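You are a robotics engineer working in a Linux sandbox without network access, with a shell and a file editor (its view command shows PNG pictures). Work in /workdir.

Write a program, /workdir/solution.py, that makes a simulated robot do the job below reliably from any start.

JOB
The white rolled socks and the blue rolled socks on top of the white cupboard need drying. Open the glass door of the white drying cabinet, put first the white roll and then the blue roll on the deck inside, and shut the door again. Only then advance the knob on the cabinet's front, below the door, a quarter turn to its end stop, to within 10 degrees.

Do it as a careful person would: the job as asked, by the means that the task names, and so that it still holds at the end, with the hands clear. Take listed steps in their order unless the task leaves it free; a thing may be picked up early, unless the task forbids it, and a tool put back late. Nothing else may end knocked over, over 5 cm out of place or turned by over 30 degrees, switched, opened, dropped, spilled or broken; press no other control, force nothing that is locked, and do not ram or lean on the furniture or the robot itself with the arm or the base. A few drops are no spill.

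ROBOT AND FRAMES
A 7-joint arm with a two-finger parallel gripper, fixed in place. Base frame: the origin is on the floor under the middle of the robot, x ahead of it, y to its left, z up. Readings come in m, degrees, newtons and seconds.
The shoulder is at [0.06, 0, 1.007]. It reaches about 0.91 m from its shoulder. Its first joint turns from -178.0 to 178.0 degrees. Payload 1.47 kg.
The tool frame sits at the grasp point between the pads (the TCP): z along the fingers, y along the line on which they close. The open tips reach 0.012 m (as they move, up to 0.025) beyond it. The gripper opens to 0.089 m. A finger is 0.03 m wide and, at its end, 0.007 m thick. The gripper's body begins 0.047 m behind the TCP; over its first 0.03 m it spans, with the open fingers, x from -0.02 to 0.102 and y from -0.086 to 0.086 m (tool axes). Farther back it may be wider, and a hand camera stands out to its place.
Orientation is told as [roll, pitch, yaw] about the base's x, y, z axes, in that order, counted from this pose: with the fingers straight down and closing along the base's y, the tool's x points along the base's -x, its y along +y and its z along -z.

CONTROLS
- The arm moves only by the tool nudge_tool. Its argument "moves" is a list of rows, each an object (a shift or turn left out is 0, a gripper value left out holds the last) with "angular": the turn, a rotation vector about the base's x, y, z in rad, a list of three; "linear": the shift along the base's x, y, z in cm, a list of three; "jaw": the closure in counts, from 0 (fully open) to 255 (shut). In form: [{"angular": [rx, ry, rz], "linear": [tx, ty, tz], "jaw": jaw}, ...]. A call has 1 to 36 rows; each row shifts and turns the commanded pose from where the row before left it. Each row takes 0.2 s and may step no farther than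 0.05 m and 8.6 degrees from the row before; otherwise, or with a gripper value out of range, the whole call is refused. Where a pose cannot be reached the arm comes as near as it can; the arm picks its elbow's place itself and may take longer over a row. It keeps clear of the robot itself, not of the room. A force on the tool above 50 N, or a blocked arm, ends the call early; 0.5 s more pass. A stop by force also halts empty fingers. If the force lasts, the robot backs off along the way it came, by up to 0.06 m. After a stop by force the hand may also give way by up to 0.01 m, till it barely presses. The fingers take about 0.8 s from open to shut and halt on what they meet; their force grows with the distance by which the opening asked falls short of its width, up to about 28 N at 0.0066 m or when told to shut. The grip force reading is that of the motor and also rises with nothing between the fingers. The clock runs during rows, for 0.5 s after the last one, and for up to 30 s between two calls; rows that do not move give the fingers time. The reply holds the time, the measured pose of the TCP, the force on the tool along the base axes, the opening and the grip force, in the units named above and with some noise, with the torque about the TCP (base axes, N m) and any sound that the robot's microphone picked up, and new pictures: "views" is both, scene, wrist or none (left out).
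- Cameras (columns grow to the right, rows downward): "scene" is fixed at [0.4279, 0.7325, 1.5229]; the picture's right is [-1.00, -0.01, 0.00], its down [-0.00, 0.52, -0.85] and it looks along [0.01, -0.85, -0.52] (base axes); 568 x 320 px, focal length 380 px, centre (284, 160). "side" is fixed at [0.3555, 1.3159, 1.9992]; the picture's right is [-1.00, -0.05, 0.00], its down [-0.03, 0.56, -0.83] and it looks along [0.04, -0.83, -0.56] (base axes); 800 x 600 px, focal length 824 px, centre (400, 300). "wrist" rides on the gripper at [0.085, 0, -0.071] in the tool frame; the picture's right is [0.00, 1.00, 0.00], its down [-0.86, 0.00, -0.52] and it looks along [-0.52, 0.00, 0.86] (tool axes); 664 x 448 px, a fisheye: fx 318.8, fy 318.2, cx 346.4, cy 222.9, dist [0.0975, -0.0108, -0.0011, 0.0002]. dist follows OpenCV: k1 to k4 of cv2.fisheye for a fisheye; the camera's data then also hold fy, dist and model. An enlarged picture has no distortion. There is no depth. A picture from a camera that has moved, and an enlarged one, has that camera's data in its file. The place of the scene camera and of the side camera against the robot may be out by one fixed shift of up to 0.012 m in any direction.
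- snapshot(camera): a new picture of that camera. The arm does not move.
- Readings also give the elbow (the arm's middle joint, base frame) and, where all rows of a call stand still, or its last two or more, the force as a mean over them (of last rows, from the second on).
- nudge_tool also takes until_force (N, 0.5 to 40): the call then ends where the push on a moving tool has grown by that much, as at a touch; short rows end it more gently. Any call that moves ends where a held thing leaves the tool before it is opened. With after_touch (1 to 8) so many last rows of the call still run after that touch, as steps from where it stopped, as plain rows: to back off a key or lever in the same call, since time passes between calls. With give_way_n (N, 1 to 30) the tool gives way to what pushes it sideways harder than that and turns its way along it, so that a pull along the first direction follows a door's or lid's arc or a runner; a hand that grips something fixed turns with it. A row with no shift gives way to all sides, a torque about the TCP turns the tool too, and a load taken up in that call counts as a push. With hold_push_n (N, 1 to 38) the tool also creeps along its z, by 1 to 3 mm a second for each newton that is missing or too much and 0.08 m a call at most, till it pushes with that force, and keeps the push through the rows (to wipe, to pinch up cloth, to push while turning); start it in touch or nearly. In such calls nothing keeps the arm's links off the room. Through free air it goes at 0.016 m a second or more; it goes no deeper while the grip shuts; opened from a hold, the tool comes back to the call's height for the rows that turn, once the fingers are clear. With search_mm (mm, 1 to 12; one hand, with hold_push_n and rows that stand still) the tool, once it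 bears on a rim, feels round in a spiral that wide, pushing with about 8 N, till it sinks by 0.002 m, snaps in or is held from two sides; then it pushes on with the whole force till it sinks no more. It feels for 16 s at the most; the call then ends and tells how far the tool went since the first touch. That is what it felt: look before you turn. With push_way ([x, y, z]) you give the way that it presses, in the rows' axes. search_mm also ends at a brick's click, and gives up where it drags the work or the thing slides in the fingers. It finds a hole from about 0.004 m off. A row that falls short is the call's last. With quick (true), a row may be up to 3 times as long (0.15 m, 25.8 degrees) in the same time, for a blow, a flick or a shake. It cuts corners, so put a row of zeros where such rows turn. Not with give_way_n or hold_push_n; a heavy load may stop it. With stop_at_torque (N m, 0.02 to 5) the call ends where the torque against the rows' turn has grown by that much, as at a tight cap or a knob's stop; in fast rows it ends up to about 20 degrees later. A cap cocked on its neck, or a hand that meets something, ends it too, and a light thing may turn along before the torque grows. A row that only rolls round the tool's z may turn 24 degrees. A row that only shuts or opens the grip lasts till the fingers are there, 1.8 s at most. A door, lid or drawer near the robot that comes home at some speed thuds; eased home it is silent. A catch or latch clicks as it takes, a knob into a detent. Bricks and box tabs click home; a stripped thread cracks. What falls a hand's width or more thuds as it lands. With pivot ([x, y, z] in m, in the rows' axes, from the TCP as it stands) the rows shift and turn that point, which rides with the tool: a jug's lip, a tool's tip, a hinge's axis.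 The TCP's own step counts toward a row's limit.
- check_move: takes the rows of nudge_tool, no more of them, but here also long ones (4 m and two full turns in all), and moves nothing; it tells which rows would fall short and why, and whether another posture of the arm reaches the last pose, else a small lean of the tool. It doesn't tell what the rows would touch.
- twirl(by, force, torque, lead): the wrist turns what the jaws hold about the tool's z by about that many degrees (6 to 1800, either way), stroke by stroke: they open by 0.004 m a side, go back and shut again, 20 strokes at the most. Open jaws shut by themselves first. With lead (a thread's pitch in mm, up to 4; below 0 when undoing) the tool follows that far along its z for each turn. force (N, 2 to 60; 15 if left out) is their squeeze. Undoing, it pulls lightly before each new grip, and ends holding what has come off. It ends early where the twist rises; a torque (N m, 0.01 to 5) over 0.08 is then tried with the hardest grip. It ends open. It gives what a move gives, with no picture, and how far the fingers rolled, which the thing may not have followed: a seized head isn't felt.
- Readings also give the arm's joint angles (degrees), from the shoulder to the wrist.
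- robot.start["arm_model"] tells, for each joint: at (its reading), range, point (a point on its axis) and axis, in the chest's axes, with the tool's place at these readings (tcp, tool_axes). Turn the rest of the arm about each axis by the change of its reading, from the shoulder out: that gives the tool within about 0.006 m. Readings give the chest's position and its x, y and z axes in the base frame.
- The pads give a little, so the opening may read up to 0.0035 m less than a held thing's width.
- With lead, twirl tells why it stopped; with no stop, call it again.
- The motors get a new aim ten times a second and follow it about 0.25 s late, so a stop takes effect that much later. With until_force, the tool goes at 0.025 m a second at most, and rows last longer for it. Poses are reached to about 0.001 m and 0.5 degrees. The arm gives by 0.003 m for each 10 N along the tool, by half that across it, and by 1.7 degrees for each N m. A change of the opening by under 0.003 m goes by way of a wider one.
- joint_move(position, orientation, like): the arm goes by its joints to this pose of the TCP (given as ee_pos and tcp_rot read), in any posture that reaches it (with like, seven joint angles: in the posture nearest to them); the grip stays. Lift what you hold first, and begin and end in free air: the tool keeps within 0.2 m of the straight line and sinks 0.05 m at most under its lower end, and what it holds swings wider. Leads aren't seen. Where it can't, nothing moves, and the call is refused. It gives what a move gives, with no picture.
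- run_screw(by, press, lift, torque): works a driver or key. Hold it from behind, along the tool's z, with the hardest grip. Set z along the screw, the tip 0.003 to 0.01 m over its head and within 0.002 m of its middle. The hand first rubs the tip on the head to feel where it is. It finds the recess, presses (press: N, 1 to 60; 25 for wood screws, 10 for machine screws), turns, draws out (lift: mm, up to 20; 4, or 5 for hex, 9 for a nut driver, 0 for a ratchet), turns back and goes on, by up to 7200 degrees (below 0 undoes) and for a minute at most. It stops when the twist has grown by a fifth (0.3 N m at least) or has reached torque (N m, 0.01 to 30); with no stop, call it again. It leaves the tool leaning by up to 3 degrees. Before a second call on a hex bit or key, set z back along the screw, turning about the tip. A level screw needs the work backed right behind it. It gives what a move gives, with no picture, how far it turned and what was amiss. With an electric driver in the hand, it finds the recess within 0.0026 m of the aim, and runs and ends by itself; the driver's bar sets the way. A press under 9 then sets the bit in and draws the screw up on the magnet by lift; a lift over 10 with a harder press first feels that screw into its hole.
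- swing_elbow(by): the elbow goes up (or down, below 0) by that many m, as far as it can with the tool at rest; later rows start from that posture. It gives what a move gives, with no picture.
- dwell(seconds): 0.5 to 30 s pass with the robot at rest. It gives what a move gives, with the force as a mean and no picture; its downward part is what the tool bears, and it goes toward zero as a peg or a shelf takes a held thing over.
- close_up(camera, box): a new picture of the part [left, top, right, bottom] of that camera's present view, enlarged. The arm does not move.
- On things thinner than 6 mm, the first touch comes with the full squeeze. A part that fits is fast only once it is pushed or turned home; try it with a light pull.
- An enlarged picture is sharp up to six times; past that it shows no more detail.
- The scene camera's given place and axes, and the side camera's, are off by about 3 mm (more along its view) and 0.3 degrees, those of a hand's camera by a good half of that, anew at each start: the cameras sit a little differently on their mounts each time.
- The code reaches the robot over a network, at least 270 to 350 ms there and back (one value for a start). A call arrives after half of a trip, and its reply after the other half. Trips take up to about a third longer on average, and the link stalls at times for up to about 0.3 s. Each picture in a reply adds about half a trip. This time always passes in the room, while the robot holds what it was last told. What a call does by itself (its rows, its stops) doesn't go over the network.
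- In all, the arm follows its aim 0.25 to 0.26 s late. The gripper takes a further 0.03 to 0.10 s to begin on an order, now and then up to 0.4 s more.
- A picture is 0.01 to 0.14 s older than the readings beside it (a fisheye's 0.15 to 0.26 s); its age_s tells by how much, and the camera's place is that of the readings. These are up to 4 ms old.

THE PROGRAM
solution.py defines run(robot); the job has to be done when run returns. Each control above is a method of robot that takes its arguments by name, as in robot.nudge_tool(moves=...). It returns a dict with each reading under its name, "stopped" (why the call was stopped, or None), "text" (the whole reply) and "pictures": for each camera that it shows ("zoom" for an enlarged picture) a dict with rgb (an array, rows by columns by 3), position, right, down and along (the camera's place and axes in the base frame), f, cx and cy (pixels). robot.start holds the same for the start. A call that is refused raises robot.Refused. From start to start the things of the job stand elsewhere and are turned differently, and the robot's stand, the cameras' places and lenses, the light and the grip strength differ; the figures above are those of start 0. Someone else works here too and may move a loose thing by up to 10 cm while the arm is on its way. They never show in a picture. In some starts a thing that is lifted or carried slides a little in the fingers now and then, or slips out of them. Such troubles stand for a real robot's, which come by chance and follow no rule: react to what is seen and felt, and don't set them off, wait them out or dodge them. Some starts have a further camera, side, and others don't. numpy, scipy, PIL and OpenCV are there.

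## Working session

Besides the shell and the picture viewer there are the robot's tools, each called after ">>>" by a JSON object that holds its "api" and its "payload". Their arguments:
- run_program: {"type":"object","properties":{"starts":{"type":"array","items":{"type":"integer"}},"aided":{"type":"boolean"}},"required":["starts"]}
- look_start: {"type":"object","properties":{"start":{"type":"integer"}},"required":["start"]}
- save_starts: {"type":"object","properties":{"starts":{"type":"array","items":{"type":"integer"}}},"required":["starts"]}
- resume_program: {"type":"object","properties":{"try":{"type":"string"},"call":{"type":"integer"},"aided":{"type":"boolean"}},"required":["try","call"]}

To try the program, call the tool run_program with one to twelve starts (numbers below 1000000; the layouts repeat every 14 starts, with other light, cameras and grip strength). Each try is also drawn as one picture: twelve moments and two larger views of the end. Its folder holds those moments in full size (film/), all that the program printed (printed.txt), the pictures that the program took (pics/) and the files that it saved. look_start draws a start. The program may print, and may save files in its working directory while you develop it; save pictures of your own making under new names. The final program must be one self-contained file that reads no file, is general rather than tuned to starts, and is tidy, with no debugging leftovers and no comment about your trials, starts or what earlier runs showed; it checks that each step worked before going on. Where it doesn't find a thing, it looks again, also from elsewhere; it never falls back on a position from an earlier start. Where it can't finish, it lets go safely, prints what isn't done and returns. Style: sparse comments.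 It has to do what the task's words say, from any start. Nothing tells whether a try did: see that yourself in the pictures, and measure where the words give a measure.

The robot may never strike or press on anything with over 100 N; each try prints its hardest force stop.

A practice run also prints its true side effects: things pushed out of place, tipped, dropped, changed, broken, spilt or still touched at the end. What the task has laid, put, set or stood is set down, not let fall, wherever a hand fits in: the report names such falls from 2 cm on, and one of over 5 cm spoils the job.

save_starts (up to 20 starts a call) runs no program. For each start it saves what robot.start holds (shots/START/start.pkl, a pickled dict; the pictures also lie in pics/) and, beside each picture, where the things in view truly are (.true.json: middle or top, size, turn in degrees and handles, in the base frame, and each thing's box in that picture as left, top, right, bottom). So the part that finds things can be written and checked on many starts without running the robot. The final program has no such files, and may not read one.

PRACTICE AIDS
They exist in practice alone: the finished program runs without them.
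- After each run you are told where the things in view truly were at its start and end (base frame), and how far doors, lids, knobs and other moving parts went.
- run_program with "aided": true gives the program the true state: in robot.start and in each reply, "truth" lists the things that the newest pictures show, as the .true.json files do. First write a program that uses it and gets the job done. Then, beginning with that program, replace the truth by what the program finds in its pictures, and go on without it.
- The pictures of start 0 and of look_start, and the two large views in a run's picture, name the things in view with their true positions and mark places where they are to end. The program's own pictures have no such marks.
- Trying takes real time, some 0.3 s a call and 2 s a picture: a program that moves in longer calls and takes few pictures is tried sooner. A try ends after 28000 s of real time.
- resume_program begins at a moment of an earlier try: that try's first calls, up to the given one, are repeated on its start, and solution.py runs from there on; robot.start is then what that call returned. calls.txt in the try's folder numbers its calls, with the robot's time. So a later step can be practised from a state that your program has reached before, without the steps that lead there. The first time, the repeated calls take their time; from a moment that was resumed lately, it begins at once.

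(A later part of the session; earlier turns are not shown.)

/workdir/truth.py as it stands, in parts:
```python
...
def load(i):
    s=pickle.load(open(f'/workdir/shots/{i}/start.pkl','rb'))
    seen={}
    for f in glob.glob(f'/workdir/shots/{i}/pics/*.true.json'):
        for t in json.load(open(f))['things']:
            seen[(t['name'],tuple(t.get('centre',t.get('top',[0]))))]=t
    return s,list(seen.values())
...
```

View /workdir/t.png

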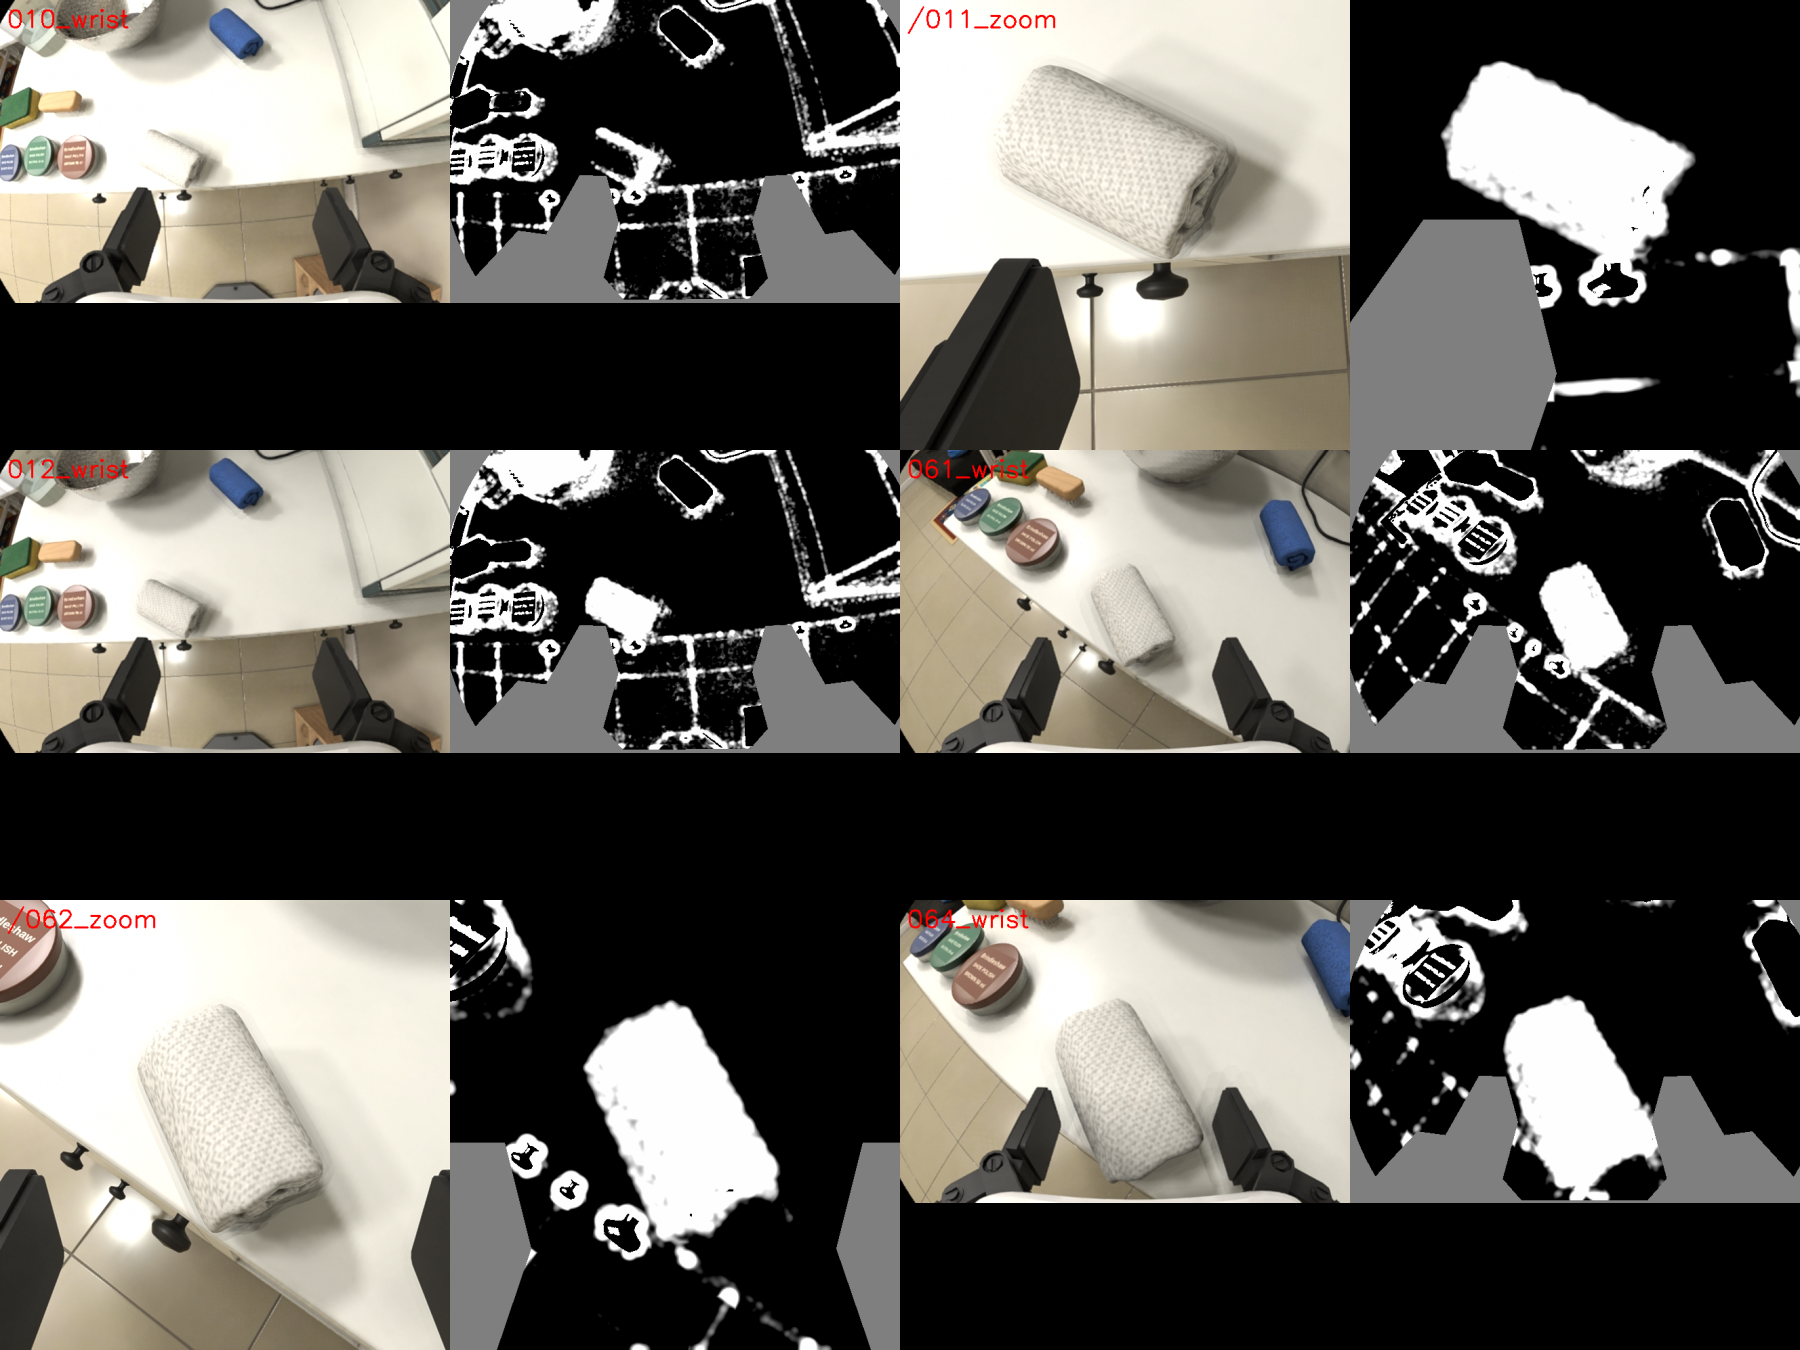

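```bash
cd /workdir; for d in runs/033_*; do echo "== $d"; grep "carried raw\|TOOL\|left the tool\|stroke .* @\|between_fingers.*False\|jaws 0 = 0.0[3-6]\|park @\|Slipped" $d/log.txt | sed -e 's/truth.*TOOL/TOOL/' -e 's/ |.*//' -e 's/^ *//' -e 's/the commanded pose.*//' | tr '\n' ';' | sed -e 's/-> jaws 0 =/\n grip/g' -e 's/\. carried raw//g' -e 's/# [0-9]* //g' -e 's/  */ /g'| cut -c1-230; echo; done; sed -n 76,92p runs/033_start304/log.txt | cut -c1-200
```

```text
== runs/033_start296

 grip 0.049 ; [-0.003 0.001 0.011][0.853 0.146 0.502];TOOL [-0.003 -0. 0.012] axis [-0.854 -0.083 -0.514];park @ 23;TOOL [-0.003 -0.001 0.012] axis [-0.887 -0.091 -0.452];
 grip 0.051 ; [-0.005 -0. 0.006][0.614 0.219 0.758];TOOL [-0.001 0. 0.011] axis [0.621 0.128 0.774];TOOL [-0.002 -0. 0.011] axis [0.628 0.118 0.769];
 grip 0.048 ; [ 0.001 -0.002 0.02 ][ 0.412 -0.139 0.901];TOOL [ 0.004 -0.002 0.024] axis [-0.421 0.151 -0.894];TOOL [ 0.003 -0.001 0.023] axis [-0.407 0.144 -0.902];

== runs/033_start300
stroke white raking @ 11;
 grip 0.060 ; [ 0.007 -0.006 0.019][ 0.652 -0.424 0.629];TOOL [ 0.01 -0.004 0.024] axis [ 0.663 -0.397 0.635];park @ 31;TOOL [ 0.01 -0.004 0.024] axis [ 0.706 -0.395 0.588];
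 grip 0.044 ; [-0.001 0. 0.016][ 0.585 -0.001 0.811];TOOL [0.002 0.001 0.021] axis [0.583 0.003 0.812];TOOL [ 0.002 -0. 0.021] axis [0.428 0.002 0.904];
 grip 0.056 ; [-0.002 0.005 0.009][0.426 0.308 0.851];TOOL [0.003 0.002 0.017] axis [0.434 0.25 0.866];TOOL [0.002 0.002 0.018] axis [0.44 0.218 0.871];

== runs/033_start303

 grip 0.044 ; [ 0.002 -0.001 0.013][ 0.701 -0.103 0.706];TOOL [0.01 0. 0.02] axis [-0.705 0.056 -0.707];park @ 21;TOOL [ 0.008 -0. 0.021] axis [-0.64 0.05 -0.767];
 grip 0.049 ; [-0. -0.002 0.017][ 0.409 -0.165 0.898];TOOL [ 0.004 -0.003 0.028] axis [-0.413 0.192 -0.89 ];TOOL [ 0.004 -0.003 0.028] axis [-0.358 0.186 -0.915];
 grip 0.050 ; [ 0.005 -0.009 0.031][ 0.409 -0.27 0.872];TOOL [ 0.011 -0.006 0.039] axis [-0.416 0.269 -0.869];TOOL [ 0.008 -0.007 0.039] axis [-0.327 0.273 -0.905];

== runs/033_start304

 grip 0.059 ; [ 0.004 -0.006 0.019][ 0.527 -0.426 0.735];TOOL [ 0.009 -0.006 0.024] axis [-0.495 0.516 -0.699];TOOL [ 0.011 -0.004 0.034] axis [-0.524 0.271 -0.808];
 grip 0.048 ; [ 0.008 -0.008 0.032][ 0.434 -0.254 0.864];TOOL [-0.044 -0.001 0.065] axis [0.352 0.118 0.929];t 231.9 F 0.3 w 0.0001 stopped in row 1: the held thing left the tool; ;!! travel Slipped();!! set_down Slipped();
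 grip 0.047 ; [ 0.005 -0.004 0.027][ 0.426 -0.155 0.891];TOOL [ 0.007 -0.003 0.034] axis [ 0.426 -0.136 0.894];TOOL [ 0.007 -0.002 0.034] axis [ 0.307 -0.094 0.947];

== runs/033_start307

 grip 0.050 ; [ 0.018 -0.006 0.037][ 0.579 -0.164 0.798];TOOL [ 0.02 -0.005 0.041] axis [-0.583 0.18 -0.793];park @ 20;TOOL [ 0.02 -0.004 0.041] axis [-0.67 0.179 -0.72 ];
 grip 0.052 ; [ 0.001 -0.003 0.018][ 0.896 -0.327 0.301];TOOL [-0. 0.001 0.018] axis [ 0.925 -0.161 0.345];park @ 74;TOOL [-0.001 0. 0.019] axis [ 0.931 -0.155 0.33 ];
 grip 0.043 ; [ 0.002 -0.002 0.023][ 0.419 -0.047 0.907];TOOL [0.004 0. 0.025] axis [ 0.427 -0.017 0.904];TOOL [ 0.004 -0. 0.027] axis [ 0.349 -0.003 0.937];
 grip 0.052 ; [ 0.002 -0.005 0.02 ][ 0.51 -0.306 0.804];TOOL [ 0.004 -0.004 0.024] axis [-0.509 0.346 -0.788];TOOL [ 0.003 -0.004 0.024] axis [-0.478 0.356 -0.803];

== runs/033_start310

 grip 0.046 ; [0. 0.001 0.016][0.419 0.086 0.904];TOOL [0.004 0.001 0.023] axis [0.43 0.048 0.901];TOOL [0.003 0.001 0.023] axis [0.304 0.034 0.952];
 grip 0.043 ; [-0.011 0.003 0.006][0.855 0.159 0.494];TOOL [-0.011 -0. 0.007] axis [-0.851 -0.005 -0.525];park @ 77;TOOL [-0.011 0. 0.006] axis [-0.889 -0.006 -0.457];
 grip 0.058 ; [ 0.003 -0.006 0.015][ 0.562 -0.287 0.776];TOOL [ 0.007 -0.003 0.02 ] axis [-0.557 0.309 -0.77 ];TOOL [ 0.007 -0.004 0.02 ] axis [-0.557 0.301 -0.774];

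== runs/033_start314
stroke white raking @ 12;
 grip 0.049 ; [ 0.013 -0.011 0.023][ 0.578 -0.424 0.697];TOOL [ 0.016 -0.005 0.028] axis [ 0.587 -0.414 0.695];TOOL [ 0.019 -0.004 0.033] axis [ 0.528 -0.228 0.818];t 214.3 F 0.4 w 0.0002 stopped in row 9: the held thing left the 
 grip 0.051 ; [-0.001 0.004 0.014][0.43 0.317 0.845];TOOL [0.003 0.003 0.023] axis [0.424 0.385 0.82 ];TOOL [0.004 0.004 0.023] axis [0.384 0.375 0.844];

== runs/033_start317

 grip 0.053 ; [0.017 0.007 0.035][0.64 0.248 0.727];TOOL [0.02 0.007 0.039] axis [-0.616 -0.344 -0.709];park @ 22;TOOL [0.019 0.008 0.039] axis [-0.718 -0.34 -0.607];
 grip 0.053 ; [-0.009 -0.001 0.013][ 0.908 -0.266 0.324];TOOL [ 0.003 -0. 0.017] axis [-0.926 0.143 -0.349];park @ 74;TOOL [ 0.003 -0. 0.018] axis [-0.909 0.136 -0.393];
 grip 0.049 ; [ 0.005 -0.004 0.033][ 0.427 -0.111 0.897];TOOL [ 0.009 -0.001 0.038] axis [-0.428 0.062 -0.902];TOOL [ 0.008 -0. 0.037] axis [-0.372 0.062 -0.926];
 grip 0.041 ; [0.001 0. 0.012][ 0.443 -0.011 0.896];TOOL [0.006 0. 0.012] axis [-0.446 -0.006 -0.895];TOOL [ 0.005 -0. 0.012] axis [-0.292 -0.003 -0.956];

== runs/033_start318

== runs/033_start321

 grip 0.059 ; [ 0.005 -0.008 0.019][ 0.575 -0.424 0.7 ];TOOL [ 0.007 -0.003 0.022] axis [ 0.575 -0.419 0.703];TOOL [ 0.007 -0.004 0.022] axis [ 0.551 -0.415 0.724];
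 grip 0.048 ; [ 0.003 -0.006 0.035][ 0.387 -0.144 0.911];TOOL [ 0.008 -0.004 0.041] axis [-0.388 0.15 -0.909];TOOL [ 0.005 -0.005 0.042] axis [-0.355 0.143 -0.924];

== runs/033_start332

 grip 0.056 ; [ 0.006 -0.007 0.017][ 0.573 -0.416 0.706];TOOL [ 0.011 -0.005 0.023] axis [-0.558 0.484 -0.674];TOOL [ 0.011 -0.005 0.025] axis [-0.48 0.494 -0.725];
 grip 0.047 ; [ 0.007 -0.007 0.026][ 0.426 -0.266 0.865];TOOL [ 0.01 -0.005 0.033] axis [ 0.429 -0.264 0.864];TOOL [ 0.01 -0.004 0.032] axis [ 0.746 -0.273 0.608];TOOL [ 0.01 -0.005 0.033] axis [ 0.453 -0.248 0.856];

== runs/033_start335

 grip 0.049 ; [-0.008 0. 0.008][ 0.837 -0.134 0.531];TOOL [-0.007 0. 0.009] axis [ 0.845 -0.06 0.531];park @ 62;TOOL [-0.007 0.001 0.01 ] axis [ 0.859 -0.05 0.51 ];
 grip 0.046 ; [ 0.001 -0. 0.02 ][ 0.434 -0.066 0.899];TOOL [0.005 0. 0.027] axis [ 0.436 -0.025 0.9 ];TOOL [ 0.002 -0.001 0.028] axis [0.385 0.002 0.923];
 grip 0.046 ; [ 0.011 -0.009 0.033][ 0.571 -0.29 0.768];TOOL [ 0.013 -0.007 0.037] axis [-0.572 0.356 -0.739];TOOL [ 0.015 -0.005 0.039] axis [-0.426 0.227 -0.876];

    -> travel resting = way q [ -2 -15  14 101   6  77  -6]
    -> travel grasping m = way q [  66   62  -44   69  130   35 -120]
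    # 72 truth door 105.1 | roll [ 0.097 -0.251  0.894] 2 | roll [0.212 0.193 0.83 ] 34 | knob 0.0 | drawer 0.0
    . fit_roll ([0.214 0.188 0.83 ] 0.602 0.927 1.021)
    -> see_roll blue = True [0.214 0.188 0.83 ] 34
    # 75 truth door 105.1 | roll [ 0.097 -0.251  0.894] 2 | roll [0.213 0.192 0.83 ] 35 | knob 0.0 | drawer 0.0 | drawer 0.0
    . fit_roll ([0.215 0.188 0.83 ] 0.605 0.934 1.027)
    -> between_fingers blue = True 
    -> jaws 0 = 0.048 
    . carried raw [ 0.008 -0.008  0.032][ 0.434 -0.254  0.864]
  # 78 truth door 105.1 | roll [ 0.097 -0.251  0.894] 2 | roll [0.189 0.169 0.83 ] 12 TOOL [-0.044 -0.001  0.065] axis [0.352 0.118 0.929] | knob 0.0 | drawer 0.0 | drawer 0.0
  -> pick = True load ([ 0.01  -0.007  0.036] [ 0.439 -0.205  0.875])
  set_down Job @ 78
    . plan NO ROUTE
    # 79 t 231.9 F 0.3 w 0.0001 stopped in row 1: the held thing left the tool; the commanded pose is now the measured one []
    !! travel Slipped()
    !! set_down Slipped()
```

```bash
cd /workdir; grep -n -B12 -A12 "left the tool" runs/033_start314/log.txt | cut -c1-230; python - <<'E'
import pickle,numpy as np
np.set_printoptions(precision=3,suppress=True,linewidth=200)
c=pickle.load(open('/workdir/runs/033_start314/calls.pkl','rb'))
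for i,(n,a,r,m) in enumerate(c):
    if 'time' in r and 150<r['time']<222: print(i+1,n,r['time'],(np.array(r['ee_pos'])-m['origin'])@m['axes'],r['gripper_width'],r['grip_force'],r['force'],len(a.get('moves',[])),(r['stopped'] or '')[:40])
E
```

```text
79-    . fit_roll ([0.176 0.098 0.83 ] 0.514 0.977 1.023)
80-    -> see_roll white = True [0.176 0.098 0.83 ] 29
81-    # 60 truth door 105.7 | roll [0.176 0.098 0.83 ] 28 | roll [-0.001  0.286  0.83 ] -86 | knob 0.0 | drawer 0.0 | door 0.0
82-    . fit_roll ([0.175 0.095 0.83 ] 0.470 0.937 1.035)
83-    -> between_fingers white = True 
84-    -> jaws 0 = 0.049 
85-    . carried raw [ 0.013 -0.011  0.023][ 0.578 -0.424  0.697]
86-  # 63 truth door 105.7 | roll [0.151 0.101 0.886] 29 TOOL [ 0.016 -0.005  0.028] axis [ 0.587 -0.414  0.695] | roll [-0.001  0.286  0.83 ] -86 | knob 0.0 | fan 0.0 | drawer 0.0
87-  -> pick = True load ([ 0.015 -0.01   0.026] [ 0.598 -0.35   0.721])
88-  set_down Job @ 63
89-    # 68 truth door 105.7 | roll [-0.024 -0.247  0.938] -1 TOOL [ 0.019 -0.004  0.033] axis [ 0.528 -0.228  0.818] | roll [-0.001  0.286  0.83 ] -86 | knob 0.0 | drawer 0.0 | fan 0.0
90-    -> travel stowing m = way q [-28  53  48  87  -6   4 -32]
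91:    # 69 t 214.3 F 0.4 w 0.0002 stopped in row 9: the held thing left the tool; the commanded pose is now the measured one []
92-    !! set_down Slipped()
93-  -> jaws 0.089 = 0.089 
94-  find_roll white @ 70
95-    # 71 truth door 105.7 | roll [ 0.126 -0.254  0.894] 10 | roll [-0.001  0.286  0.83 ] -86 | knob 0.0 | drawer 0.0 | fan 0.0
96-    . fit_roll ([ 0.124 -0.259  0.893] 0.178 0.979 1.026)
97-    -> see_roll white = True [ 0.124 -0.259  0.893] 10
98-stow blue @ 72
99-  pick blue ((18 40) 24 0.021) @ 72
100-    -> jaws 0.089 = 0.089 
101-    . plan NO ROUTE
102-    . plan NO ROUTE
103-    -> travel grasping m = way q [ 69  54  12  63 -74  88 125]
53 nudge_tool 158.9 [-0.509  0.241  0.814] 0.089 0.1 [0.2, 0.1, 0.3] 20 
54 nudge_tool 163.7 [-0.234  0.484  0.914] 0.089 0.1 [0.4, -0.3, -0.2] 20 
55 nudge_tool 168.8 [-0.097  0.328  1.175] 0.089 0.1 [0.0, 0.6, 0.3] 20 
56 nudge_tool 174.3 [0.084 0.09  0.899] 0.089 0.1 [-0.9, -0.3, -0.6] 22 
59 nudge_tool 180.7 [0.15  0.086 0.832] 0.089 0.3 [-0.8, 0.6, 0.6] 6 
61 nudge_tool 184.0 [0.151 0.086 0.834] 0.0492 24.0 [-0.3, 0.6, 2.5] 1 
62 nudge_tool 185.8 [0.12  0.094 0.89 ] 0.0488 22.4 [0.9, -0.1, -0.2] 4 
64 nudge_tool 192.1 [0.085 0.236 1.219] 0.0468 25.0 [0.0, -0.1, 0.0] 20 
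65 nudge_tool 197.5 [-0.119 -0.024  1.474] 0.0451 25.5 [-0.6, -0.4, -0.6] 20 
66 nudge_tool 202.3 [-0.16  -0.295  1.281] 0.0451 25.5 [0.1, 0.6, 0.3] 19 
67 nudge_tool 207.3 [-0.062 -0.242  0.94 ] 0.0432 26.1 [-0.9, 0.7, -0.9] 21 
69 nudge_tool 214.3 [ 0.052 -0.237  0.911] 0.0002 22.6 [-0.3, 0.1, -0.3] 9 stopped in row 9: the held thing left th
70 nudge_tool 216.1 [ 0.052 -0.236  0.91 ] 0.0889 0.1 [0.2, 0.0, 0.3] 1 
73 nudge_tool 218.6 [ 0.052 -0.236  0.91 ] 0.0889 0.0 [0.8, -0.4, -0.8] 1 
```

```bash
cd /workdir; ls; cat build.sh; wc -l src/*.py; cat src/p0_head.py src/p1_arm.py
```

```text
build.sh
dev
m_scene0.png
m_scene1.png
m_side0.png
m_side1.png
m_wrist0.png
m_wrist1.png
pics
runs
shots
solution.py
src
src_013
src_018
src_024
src_handy
start0
t.png
tab.py
truth.py
#!/bin/bash
cd /workdir; cat src/p*.py > solution.py
if [ -n "$1" ]; then cat dev/watchdog.py >> solution.py; for f in "$@"; do cat dev/$f >> solution.py; done; fi
python -m py_compile solution.py && rm -rf __pycache__
   66 src/p0_head.py
  220 src/p1_arm.py
  186 src/p2_plan.py
  220 src/p3_steps.py
  108 src/p4_robot.py
  233 src/p5_sight.py
  349 src/p6_job.py
 1382 total
"""Dry two sock rolls: open the cabinet, lay them on its deck, shut it, turn the knob to DRY.

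All planning is done in the cabinet's frame, which is found in the pictures: the origin is on the
floor under the door's hinge, x points into the cabinet, y to its left, z up.
"""
import copy
import itertools
import warnings

import cv2
import numpy as np
from scipy import ndimage
from scipy.spatial.transform import Rotation

rad = np.radians
UP = np.array([0.0, 0.0, 1.0])

# The furniture's build, in the cabinet's frame.
TOP, DECK = 0.800, 0.864
SURFACES = {'cupboard': (TOP, (-.06, .41), (.01, .72)), 'deck': (DECK, (0, .34), (-.32, -.02)),
            'roof': (1.102, (0, .376), (-.34, 0))}
HANDLE = np.array([-0.036, -0.315, 0.985])
KNOB = np.array([0.0, -0.243, 0.829])
KNOB_DEPTH, KNOB_WIDTH = 0.017, 0.030
ROLL_HALF, ROLL_HALF_WIDTH, ROLL_RADIUS = 0.0425, 0.035, 0.0295
DOOR_OPEN, DOOR_HALF_OPEN = rad(106), rad(60)
EASY_PLACE = np.array([0.05, 0.23])
OPEN, REACH = 0.0886, 0.904


class Stuck(Exception):
    """A step cannot be done."""


class Slipped(Exception):
    """The roll has left the fingers."""


def unit(v):
    v = np.asarray(v, float)
    return v / (np.linalg.norm(v, axis=-1, keepdims=True) + 1e-12)


def turn(axis, angle):
    """Rotation matrices about an axis; both may be arrays."""
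    vector = np.asarray(axis, float) * np.asarray(angle, float)[..., None]
    return Rotation.from_rotvec(vector.reshape(-1, 3)).as_matrix().reshape(vector.shape + (3,))


def apply(R, v):
    return (R @ np.asarray(v, float)[..., None])[..., 0]


def heading(angle):
    angle = np.asarray(angle, float)
    return np.stack([np.cos(angle), np.sin(angle), np.zeros_like(angle)], -1)


def aim(azimuth, down, roll=0.0):
    """Tool axes that point along an azimuth and down by an angle, with the camera on top."""
    level = np.array([[0.0, 0, 1], [0, -1, 0], [1, 0, 0]])
    return turn(UP, azimuth) @ turn([0, 1, 0], down) @ level @ turn(UP, roll)


def wrap(angle, period=2 * np.pi):
    return (angle + period / 2) % period - period / 2


# ---------------------------------------------------------------- the arm and the room

JOINT_OFFSETS = np.array([[0, 0, 0], [0, 0, 0], [0, 0, .293], [.0525, 0, 0], [-.0775, 0, .3425],
                          [0, 0, 0], [-.076, 0, .097]])
FLANGE_TO_TCP = 0.150
Q_LOW = rad([-165, -105, -165, 27, -165, -88, -165])
Q_HIGH = rad([165, 108, 165, 163, 165, 145, 165])
LINK_BALLS = np.array([  # link, centre in its frame, radius
    (0, 0, 0, -.21, .055), (0, 0, 0, -.14, .052), (0, 0, 0, -.07, .052), (0, 0, 0, 0, .06),
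    (1, 0, .085, 0, .052), (1, 0, .085, .058, .052), (1, 0, .082, .113, .052),
    (1, 0, .035, .113, .05), (1, 0, 0, .118, .05), (1, 0, 0, .173, .047),
    (2, 0, 0, -.07, .046), (2, .012, .02, -.025, .048), (2, .052, .035, 0, .047),
    (2, .052, -.01, 0, .045),
    (3, 0, -.05, 0, .045), (3, 0, -.09, 0, .043), (3, -.038, -.092, .04, .044),
    (3, -.077, -.085, .085, .047), (3, -.077, -.04, .085, .047), (3, -.077, 0, .085, .048),
    (3, -.077, 0, .13, .046), (3, -.077, 0, .175, .046),
    (4, 0, -.025, -.138, .042), (4, 0, -.06, -.098, .04), (4, 0, -.068, -.048, .04),
    (4, 0, -.06, 0, .043),
    (5, 0, -.02, 0, .043), (5, 0, .018, 0, .044), (5, -.035, 0, .007, .05),
    (5, -.076, 0, -.005, .048), (5, -.076, 0, .037, .044), (5, -.076, 0, .077, .042)])
BALL_LINK = LINK_BALLS[:, 0].astype(int)


def finger_swing(width):
    return np.arcsin((0.0355 - (OPEN - width) / 2) / 0.055)


def tip_reach(width):
    """How far the finger tips stand beyond the TCP at an opening."""
    return 0.055 * np.cos(finger_swing(width)) - 0.030


def hand_balls(width):
    """Rows of centre (tool frame), radius and the gap that the ball has to keep."""
    tip, pad, knuckle = tip_reach(width), width / 2, finger_swing(width) + rad(24)
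    balls = [(.092, 0, -.082, .022, .008), (.062, 0, -.108, .012, .008),
             (0, -.042, -.162, .014, .006)]
    for s in (-1, 1):
        balls += [(0, s * .018, -.13, .036, .006), (0, s * .018, -.105, .036, .006),
                  (0, s * .022, -.076, .03, .005), (-.041, s * .008, -.078, .016, .004),
                  (-.041, s * .008, -.112, .016, .004),
                  (0, s * (pad + .018), tip - .058, .011, .003),
                  (0, s * (.035 + .048 * np.sin(knuckle)), .048 * np.cos(knuckle) - .091, .009, .003)]
        for t in (-1, 1):
            balls += [(t * .0115, s * (pad + .0035), tip - .0035, .004, .002),
                      (t * .009, s * (pad + .006), tip - .022, .007, .002),
                      (t * .008, s * (pad + .007), tip - .04, .008, .002),
                      (t * .011, s * .034, -.058, .012, .004)]
    return np.array(balls)


def block(x, y, z):
    """An obstacle: centre, half sizes, turn and rounding."""
    spans = np.array([x, y, z], float)
    return [*spans.mean(1), *(np.ptp(spans, axis=1) / 2), 0.0, 0.0]


def post(x, y, radius, z):
    return [x, y, np.mean(z), 0, 0, np.ptp(z) / 2, 0.0, radius]


CLUTTER = [block((-.015, .2), (.425, .73), (TOP, .84)), post(.29, .385, .115, (TOP, .91)),
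           block((.22, .42), (.5, .73), (TOP, .97))]
CABINET = [block((0, .376), (-.34, 0), (TOP, DECK)), block((.018, .376), (-.34, 0), (1.08, 1.103)),
           block((.018, .376), (-.021, 0), (TOP, 1.1)), block((.018, .376), (-.34, -.319), (TOP, 1.1)),
           block((.34, .376), (-.34, 0), (TOP, 1.1))]
CUPBOARD = block((-.046, .42), (-.372, .732), (0, TOP))
BELOW_THE_ARM = block((-2, 2), (-2, 2), (0, .735))
WALLS = [block((-2, 2), (-1, -.396), (0, 3)), block((.425, 1), (-2, 2), (0, 3))]
FURNITURE = [*CLUTTER, *CABINET, CUPBOARD, BELOW_THE_ARM, *WALLS]
KNOB_BLOCK = block((-KNOB_DEPTH, 0), (-.258, -.228), (.814, .844))
DOOR_BLOCKS = np.array([
    block((0, .02), (-.338, 0), (.865, 1.105)), block((-.041, -.031), (-.32, -.31), (.92, 1.05)),
    block((-.041, 0), (-.32, -.31), (.92, .93)), block((-.041, 0), (-.32, -.31), (1.04, 1.05))],
    np.float32)


def roll_block(centre, yaw):
    return [*centre, ROLL_HALF, .032, ROLL_RADIUS, yaw, 0.0]


def gap_to(points, blocks):
    """Distance from each point to the nearest of the blocks."""
    x, y, z = np.ascontiguousarray(np.moveaxis(points, -1, 0))
    nearest = np.full(x.shape, 9, np.float32)
    for cx, cy, cz, hx, hy, hz, yaw, rounding in np.asarray(blocks, np.float32):
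        dx, dy = x - cx, y - cy
        if yaw:
            dx, dy = np.cos(yaw) * dx + np.sin(yaw) * dy, np.cos(yaw) * dy - np.sin(yaw) * dx
        flat = np.maximum(abs(dx) - hx, 0) ** 2 + np.maximum(abs(dy) - hy, 0) ** 2
        if rounding:
            flat = np.maximum(np.sqrt(flat) - rounding, 0) ** 2
        np.minimum(nearest, flat + np.maximum(abs(z - cz) - hz, 0) ** 2, out=nearest)
    return np.sqrt(nearest)


class Model:
    """The arm in the room. Its methods take whole batches of postures."""

    def __init__(self, shoulder_in_base):
        self.shoulder_in_base = np.asarray(shoulder_in_base, float)
        self.door = 0.0
        self.width = OPEN
        self.rolls = {}
        self.load = None
        self.knob_in_the_way = True
        self.place(np.zeros(3), 0.0)

    def but(self, **changes):
        other = copy.copy(self)
        vars(other).update(changes)
        return other

    def without(self, name):
        return self.but(rolls={k: v for k, v in self.rolls.items() if k != name})

    def place(self, origin, yaw):
        """Set where the cabinet's frame lies in the base frame."""
        self.origin, self.yaw, self.axes = np.array(origin, float), float(yaw), turn(UP, yaw)
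        self.shoulder = self.from_base(self.shoulder_in_base)
        mast, head = self.from_base([[-.105, .165, 0], [-.055, .15, 0]])
        self.mast = [post(*mast[:2], .035, (0, 1.6)), post(*head[:2], .08, (1.43, 1.63))]

    def from_base(self, p):
        return (np.asarray(p, float) - self.origin) @ self.axes

    def to_base(self, p):
        return np.asarray(p, float) @ self.axes.T + self.origin

    def links(self, Q):
        """Axes and origins of the seven links."""
        n = len(Q)
        cos, sin = np.cos(Q)[..., None], np.sin(Q)[..., None]
        R, P = np.empty((n, 7, 3, 3)), np.empty((n, 7, 3))
        x, y, z = (np.broadcast_to(a, (n, 3)) for a in self.axes)
        p = self.shoulder
        for j, (ox, _, oz) in enumerate(JOINT_OFFSETS):
            p = p + ox * x + oz * z
            c, s = cos[:, j], sin[:, j]
            if j % 2:
                x, z = c * x - s * z, s * x + c * z
            else:
                x, y = c * x + s * y, c * y - s * x
            R[:, j, :, 0], R[:, j, :, 1], R[:, j, :, 2], P[:, j] = x, y, z, p
        return R, P

    @staticmethod
    def tool_of(R, P):
        return P[:, 6] + FLANGE_TO_TCP * R[:, 6, :, 2], R[:, 6] * [-1, -1, 1]

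    def tool(self, Q):
        Q = np.asarray(Q, float)
        p, R = self.tool_of(*self.links(Q.reshape(-1, 7)))
        return p.reshape(Q.shape[:-1] + (3,)), R.reshape(Q.shape[:-1] + (3, 3))

    def solve(self, Q, p, R, rounds):
        """Least joint motion to the poses, as the arm itself makes it; also what is left over."""
        for k in range(rounds + 1):
            axes, origins = self.links(Q)
            now_p, now_R = self.tool_of(axes, origins)
            error = np.concatenate([p - now_p, 0.15 * np.cross(now_R, R, axis=-2).sum(-1)], -1)
            if k == rounds:
                flipped = (now_R * R).sum((-1, -2)) < 1
                return Q, np.linalg.norm(error, axis=-1) + flipped
            spin = axes[:, range(7), :, [2, 1, 2, 1, 2, 1, 2]].swapaxes(0, 1)
            J = np.concatenate([np.cross(spin, now_p[:, None] - origins), 0.3 * spin], -1)
            JJ = J.swapaxes(1, 2) @ J + 5e-5 * np.eye(6)
            step = apply(J, np.linalg.solve(JJ, error[..., None])[..., 0])
            step *= np.minimum(1, 0.3 / (abs(step).max(-1, keepdims=True) + 1e-9))
            Q = np.clip(Q + step, Q_LOW, Q_HIGH)

    def track(self, Q, P, R):
        """Postures along paths of poses, and by how much each path is not followed smoothly."""
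        out, fault = [], np.zeros(len(Q))
        for t in range(P.shape[1]):
            before = Q
            Q, miss = self.solve(Q, P[:, t], R[:, t], 3)
            fault = np.maximum.reduce([fault, miss - 0.001, 0.05 * (abs(Q - before).max(-1) - rad(20))])
            out.append(Q)
        out = np.stack(out, 1)
        return out, fault + 0.002 * ((out <= Q_LOW) | (out >= Q_HIGH)).any(2).sum(1)

    def clearance(self, Q, door=None):
        """The least room to spare of each posture, below zero where something is too near."""
        return self.gaps(Q, door).min(-1)

    def gaps(self, Q, door=None):
        """The room to spare of each ball of the arm and the hand, in each posture."""
        shape = Q.shape[:-1]
        Q = Q.reshape(-1, 7)
        door = np.broadcast_to(self.door if door is None else door, shape).reshape(-1)
        gaps = np.concatenate([self._gaps(Q[i:i + 400], door[i:i + 400]) for i in range(0, len(Q) or 1, 400)])
        return gaps.reshape(shape + gaps.shape[1:])

    def _gaps(self, Q, door):
        hand = hand_balls(self.width)
        if self.load is not None:
            centre, axis = self.load
            hand = np.r_[hand, [(*(centre + s * axis), ROLL_RADIUS, .002)
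                                for s in (-.027, -.009, .009, .027)]]
        R, P = self.links(Q)
        tcp, tool = self.tool_of(R, P)
        arm = P[:, BALL_LINK] + np.einsum('nbij,bj->nbi', R[:, BALL_LINK], LINK_BALLS[:, 1:4])
        balls = np.concatenate([arm, tcp[:, None] + hand[:, :3] @ tool.swapaxes(1, 2)], 1)
        balls = balls.astype(np.float32)
        radius = np.r_[LINK_BALLS[:, 4] + 0.012, hand[:, 3] + hand[:, 4]]
        link = np.r_[BALL_LINK, np.full(len(hand), 6)]

        blocks = FURNITURE + self.mast + [roll_block(*r) for r in self.rolls.values()]
        blocks += [KNOB_BLOCK] * self.knob_in_the_way
        on_door = balls @ turn(UP, -door).astype(np.float32)
        gaps = np.minimum(gap_to(balls, blocks), gap_to(on_door, DOOR_BLOCKS)) - radius
        for far, near in ((link == 6, link <= 3), ((link == 4) | (link == 5), link <= 1)):
            a, b = balls[:, far], balls[:, near]
            squared = (a * a).sum(-1)[..., None] + (b * b).sum(-1)[:, None] - 2 * a @ b.swapaxes(1, 2)
            apart = (np.sqrt(np.maximum(squared, 0)) - radius[near]).min(2) - radius[far] - 0.005
            gaps[:, far] = np.minimum(gaps[:, far], apart)
        return gaps[:, link > 0]
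```

```bash
cd /workdir; cat src/p2_plan.py
```

```text
# ---------------------------------------------------------------- planning

RNG = np.random.default_rng(7)
CHOICES = 10


class Dice:
    """Hands out the free choices of a step, one for each row of a table of numbers from 0 to 1."""

    def __init__(self, table):
        self.n, self.columns = len(table), iter(table.T)

    def __call__(self, low=0.0, high=1.0):
        return low + (high - low) * next(self.columns)

    def degrees(self, low, high):
        return rad(self(low, high))


class Ways:
    """Ways to do one step: each a path of tool poses, with a cost and the door's angle on the way."""

    def __init__(self, P, R, cost, door=None, **facts):
        self.P = P
        self.R = np.broadcast_to(R if R.ndim == 4 else R[:, None], P.shape + (3,))
        self.cost, self.door, self.facts = cost, door, facts

    def __getitem__(self, which):
        return Ways(self.P[which], self.R[which], self.cost[which], self.door,
                    **{k: v[which] for k, v in self.facts.items()})


def line(a, b, n):
    """n points from just after a to b, for batches of points."""
    return a[:, None] + (b - a)[:, None] * (np.arange(1, n + 1) / n)[:, None]


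def strain(Q):
    """A small cost for postures that are twisted or near a joint's limit."""
    near_limit = np.maximum(0, rad(25) - np.minimum(Q - Q_LOW, Q_HIGH - Q))
    near_limit[..., 3] *= Q[..., 3] > rad(90)
    twist = Q[..., 2] ** 2 + 0.3 * Q[..., 4] ** 2 + 0.3 * Q[..., 6] ** 2
    return (0.001 * twist + 0.01 * near_limit.sum(-1)).max(-1)


def rate(model, ways, Q):
    """Score of each way when begun in its posture, and by how much it fails."""
    path, fault = model.track(Q, ways.P, ways.R)
    room = np.full(path.shape[:2], -0.05)
    room[fault < 0.02] = model.clearance(path[fault < 0.02], ways.door)
    jerk = abs(np.diff(path, axis=1, prepend=Q[:, None])).max((1, 2), initial=0)
    least = room.min(1, initial=9)
    score = (np.minimum(least, 0.012) + 0.4 * np.minimum(room, 0.04).mean(1)
             - strain(path) - 0.02 * jerk - ways.cost)
    return score, fault + np.maximum(-least, 0)


def merit(score, fault):
    return score - 3 * fault - 0.06 * (fault > 0)


def shake(table, by):
    return np.clip(table + RNG.normal(0, by, table.shape) * (RNG.random(table.shape) < 0.6), 0, 1)


def first_postures(model, p, R):
    way = model.to_base(p - 0.2 * R[..., 2]) - model.shoulder_in_base
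    Q = RNG.normal(rad([0, 10, 0, 95, 0, 45, 0]), rad([20, 25, 35, 25, 60, 45, 0]), (len(p), 7))
    Q[:, 0] += np.arctan2(way[:, 1], way[:, 0])
    rest = model.tool(Q)[1].swapaxes(1, 2) @ R
    Q[:, 6] = np.arctan2(rest[:, 1, 0] - rest[:, 0, 1], rest[:, 0, 0] + rest[:, 1, 1])
    return model.solve(np.clip(Q, Q_LOW, Q_HIGH), p, R, 16)[0]


def search(model, step, before, n=700, rounds=4):
    """Breed good choices for a step, each with a posture to begin it in; the best come first."""
    table = RNG.random((8 * n, CHOICES))
    table = table[np.isfinite(step(Dice(table)).cost)]
    if not len(table):
        return table, np.zeros((0, 7)), np.zeros(0)
    table = np.resize(table, (n, CHOICES))
    ways = step(Dice(table))
    Q = first_postures(model, ways.P[:, 0], ways.R[:, 0])
    for k in range(rounds):
        Q, _ = model.solve(Q, ways.P[:, 0], ways.R[:, 0], 6)
        score, fault = rate(model, ways, Q)
        fault += np.maximum(0.006 - before.clearance(Q), 0)
        best = np.argsort(-merit(score, fault))[:50]
        if k == rounds - 1:
            best = best[(fault[best] == 0) & np.isfinite(score[best])]
            return table[best], Q[best], score[best]
        parents = np.resize(best, n // 2)
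        table = np.r_[table[best], shake(table[parents], 0.2 / (1 + k))]
        Q = np.r_[Q[best], Q[parents] + RNG.normal(0, rad(16) / (1 + k), (len(parents), 7))]
        ways = step(Dice(table))


def possible(model, step, before):
    return any(len(search(model, step, before)[0]) for _ in range(2))


def free_moves(model, A, B, least, n):
    """Whether straight joint moves keep this much room."""
    return model.clearance(line(*np.broadcast_arrays(A, B), n)).min(1, initial=9) > least


def stopovers(model, q, n, least):
    """This posture, and others that it leads to with the hand raised or drawn back."""
    p, R = model.tool(q)
    far = RNG.uniform(0.2, 1, (n, 1))
    shift = (RNG.uniform(0, .42, (n, 1)) * UP - RNG.uniform(0, .12, (n, 1)) * R[:, 2]
             + RNG.uniform(0, .15, (n, 1)) * unit(model.shoulder - p) + RNG.normal(0, .05, (n, 3)))
    tilt = turn(RNG.normal(0, .25, (n, 3)), far[:, 0])
    Q, _ = model.solve(np.tile(q, (n, 1)), p + far * shift, tilt @ R, 6)
    Q = Q[model.clearance(Q) > least]
    return np.r_[q[None], Q[free_moves(model, q[None], Q, least, 8)]]


def routes(model, q, goals, least):
    """Short routes to each goal, as four corners with straight joint moves between them."""
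    early, found = stopovers(model, q, 120, least), []
    for goal in goals:
        late = stopovers(model, goal, 40, least)
        corners = np.array([(q, a, b, goal) for a in early for b in late])
        length = np.linalg.norm(np.diff(corners, axis=1), axis=-1).sum(1)
        corners = corners[np.argsort(length * RNG.uniform(1, 1.6, len(length)))[:70]]
        room = model.clearance(line(corners[:, 1], corners[:, 2], 14)).min(1)
        found.append(np.resize(corners[np.argsort(-np.minimum(room, least), kind='stable')], (6, 4, 7)))
    return np.concatenate(found)


def route_poses(model, corners):
    """Tool poses, evenly spaced, along routes."""
    legs = abs(np.diff(corners, axis=1)).max(-1) + 1e-6
    marks = np.c_[np.zeros(len(legs)), np.cumsum(legs, 1)]
    n = int(marks[:, -1].max() / rad(4)) + 3
    Q = np.array([[np.interp(np.linspace(0, m[-1], n + 1)[1:], m, c[:, j]) for j in range(7)]
                  for m, c in zip(marks, corners)])
    return model.tool(Q.swapaxes(1, 2))


def rate_route(model, q, P, R):
    """Like rate, for routes from q; also the postures along them."""
    path, fault = model.track(np.tile(q, (len(P), 1)), P, R)
    gaps = model.gaps(path)
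    room = gaps.min(2)
    # A part that is too near already has to work its way out.
    needed = np.minimum(0.005, model.gaps(q) - 0.002 + 0.001 * np.arange(P.shape[1])[:, None])
    steps = np.diff(path, axis=1, prepend=np.tile(q, (len(P), 1, 1)))
    score = (0.3 * np.minimum(room.min(1), 0.025) + 0.3 * np.minimum(room, 0.04).mean(1)
             - 0.5 * strain(path) - 0.001 * np.linalg.norm(steps, axis=-1).sum(1)
             - 0.02 * abs(steps).max((1, 2)))
    if model.load is not None:
        # Carry by a short, low way, and over the furniture where that can be.
        over_floor = gap_to(P * [1, 1, 0], [CUPBOARD]) > 0.005
        care = 0.012 + 0.012 * over_floor + 0.06 * np.maximum(P[..., 2] - 1.2, 0)
        score -= (care[:, 1:] * np.linalg.norm(np.diff(P, axis=1), axis=-1)).sum(1)
    return score, fault + np.maximum(needed - gaps, 0).max((1, 2)), path


def plan(model, q, step, during, choices):
    """A route from q and the way to do the step at its end; None if none is found."""
    table, goals, hoped = choices
    nearby = 0.003 * np.linalg.norm(goals - q, axis=1) + RNG.uniform(0, 0.004, len(goals))
    pick = np.argsort(nearby - hoped)[:10]
    corners = routes(model, q, goals[pick], min(0.012, model.clearance(q[None])[0] - 0.002))
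    table = np.repeat(table[pick], len(corners) // len(pick), 0)
    for k in range(14):
        ways = step(Dice(table))
        corners[:, 3], miss = model.solve(corners[:, 3], ways.P[:, 0], ways.R[:, 0], 6)
        P, R = route_poses(model, corners)
        on_route, route_fault, path = rate_route(model, q, P, R)
        score, fault = rate(during, ways, path[:, -1])
        fault += route_fault + np.maximum(miss - 0.001, 0)
        order = np.argsort(-merit(score + on_route, fault))[:8]
        i = order[0]
        done = fault[i] == 0 and np.isfinite(score[i])
        if done and k >= 2 and score[i] > hoped[0] - 0.002 * k:
            break
        parents = np.resize(order, 40)
        noise = RNG.normal(0, 1, (40, 4, 7)) * RNG.uniform(0, 1, (40, 1, 1)) * rad([0, 12, 12, 6])[:, None]
        table = np.r_[table[order], shake(table[parents], 0.05)]
        corners = np.r_[corners[order], np.clip(corners[parents] + noise, Q_LOW, Q_HIGH)]
    return (P[i], R[i], ways[[i]]) if done else None
```

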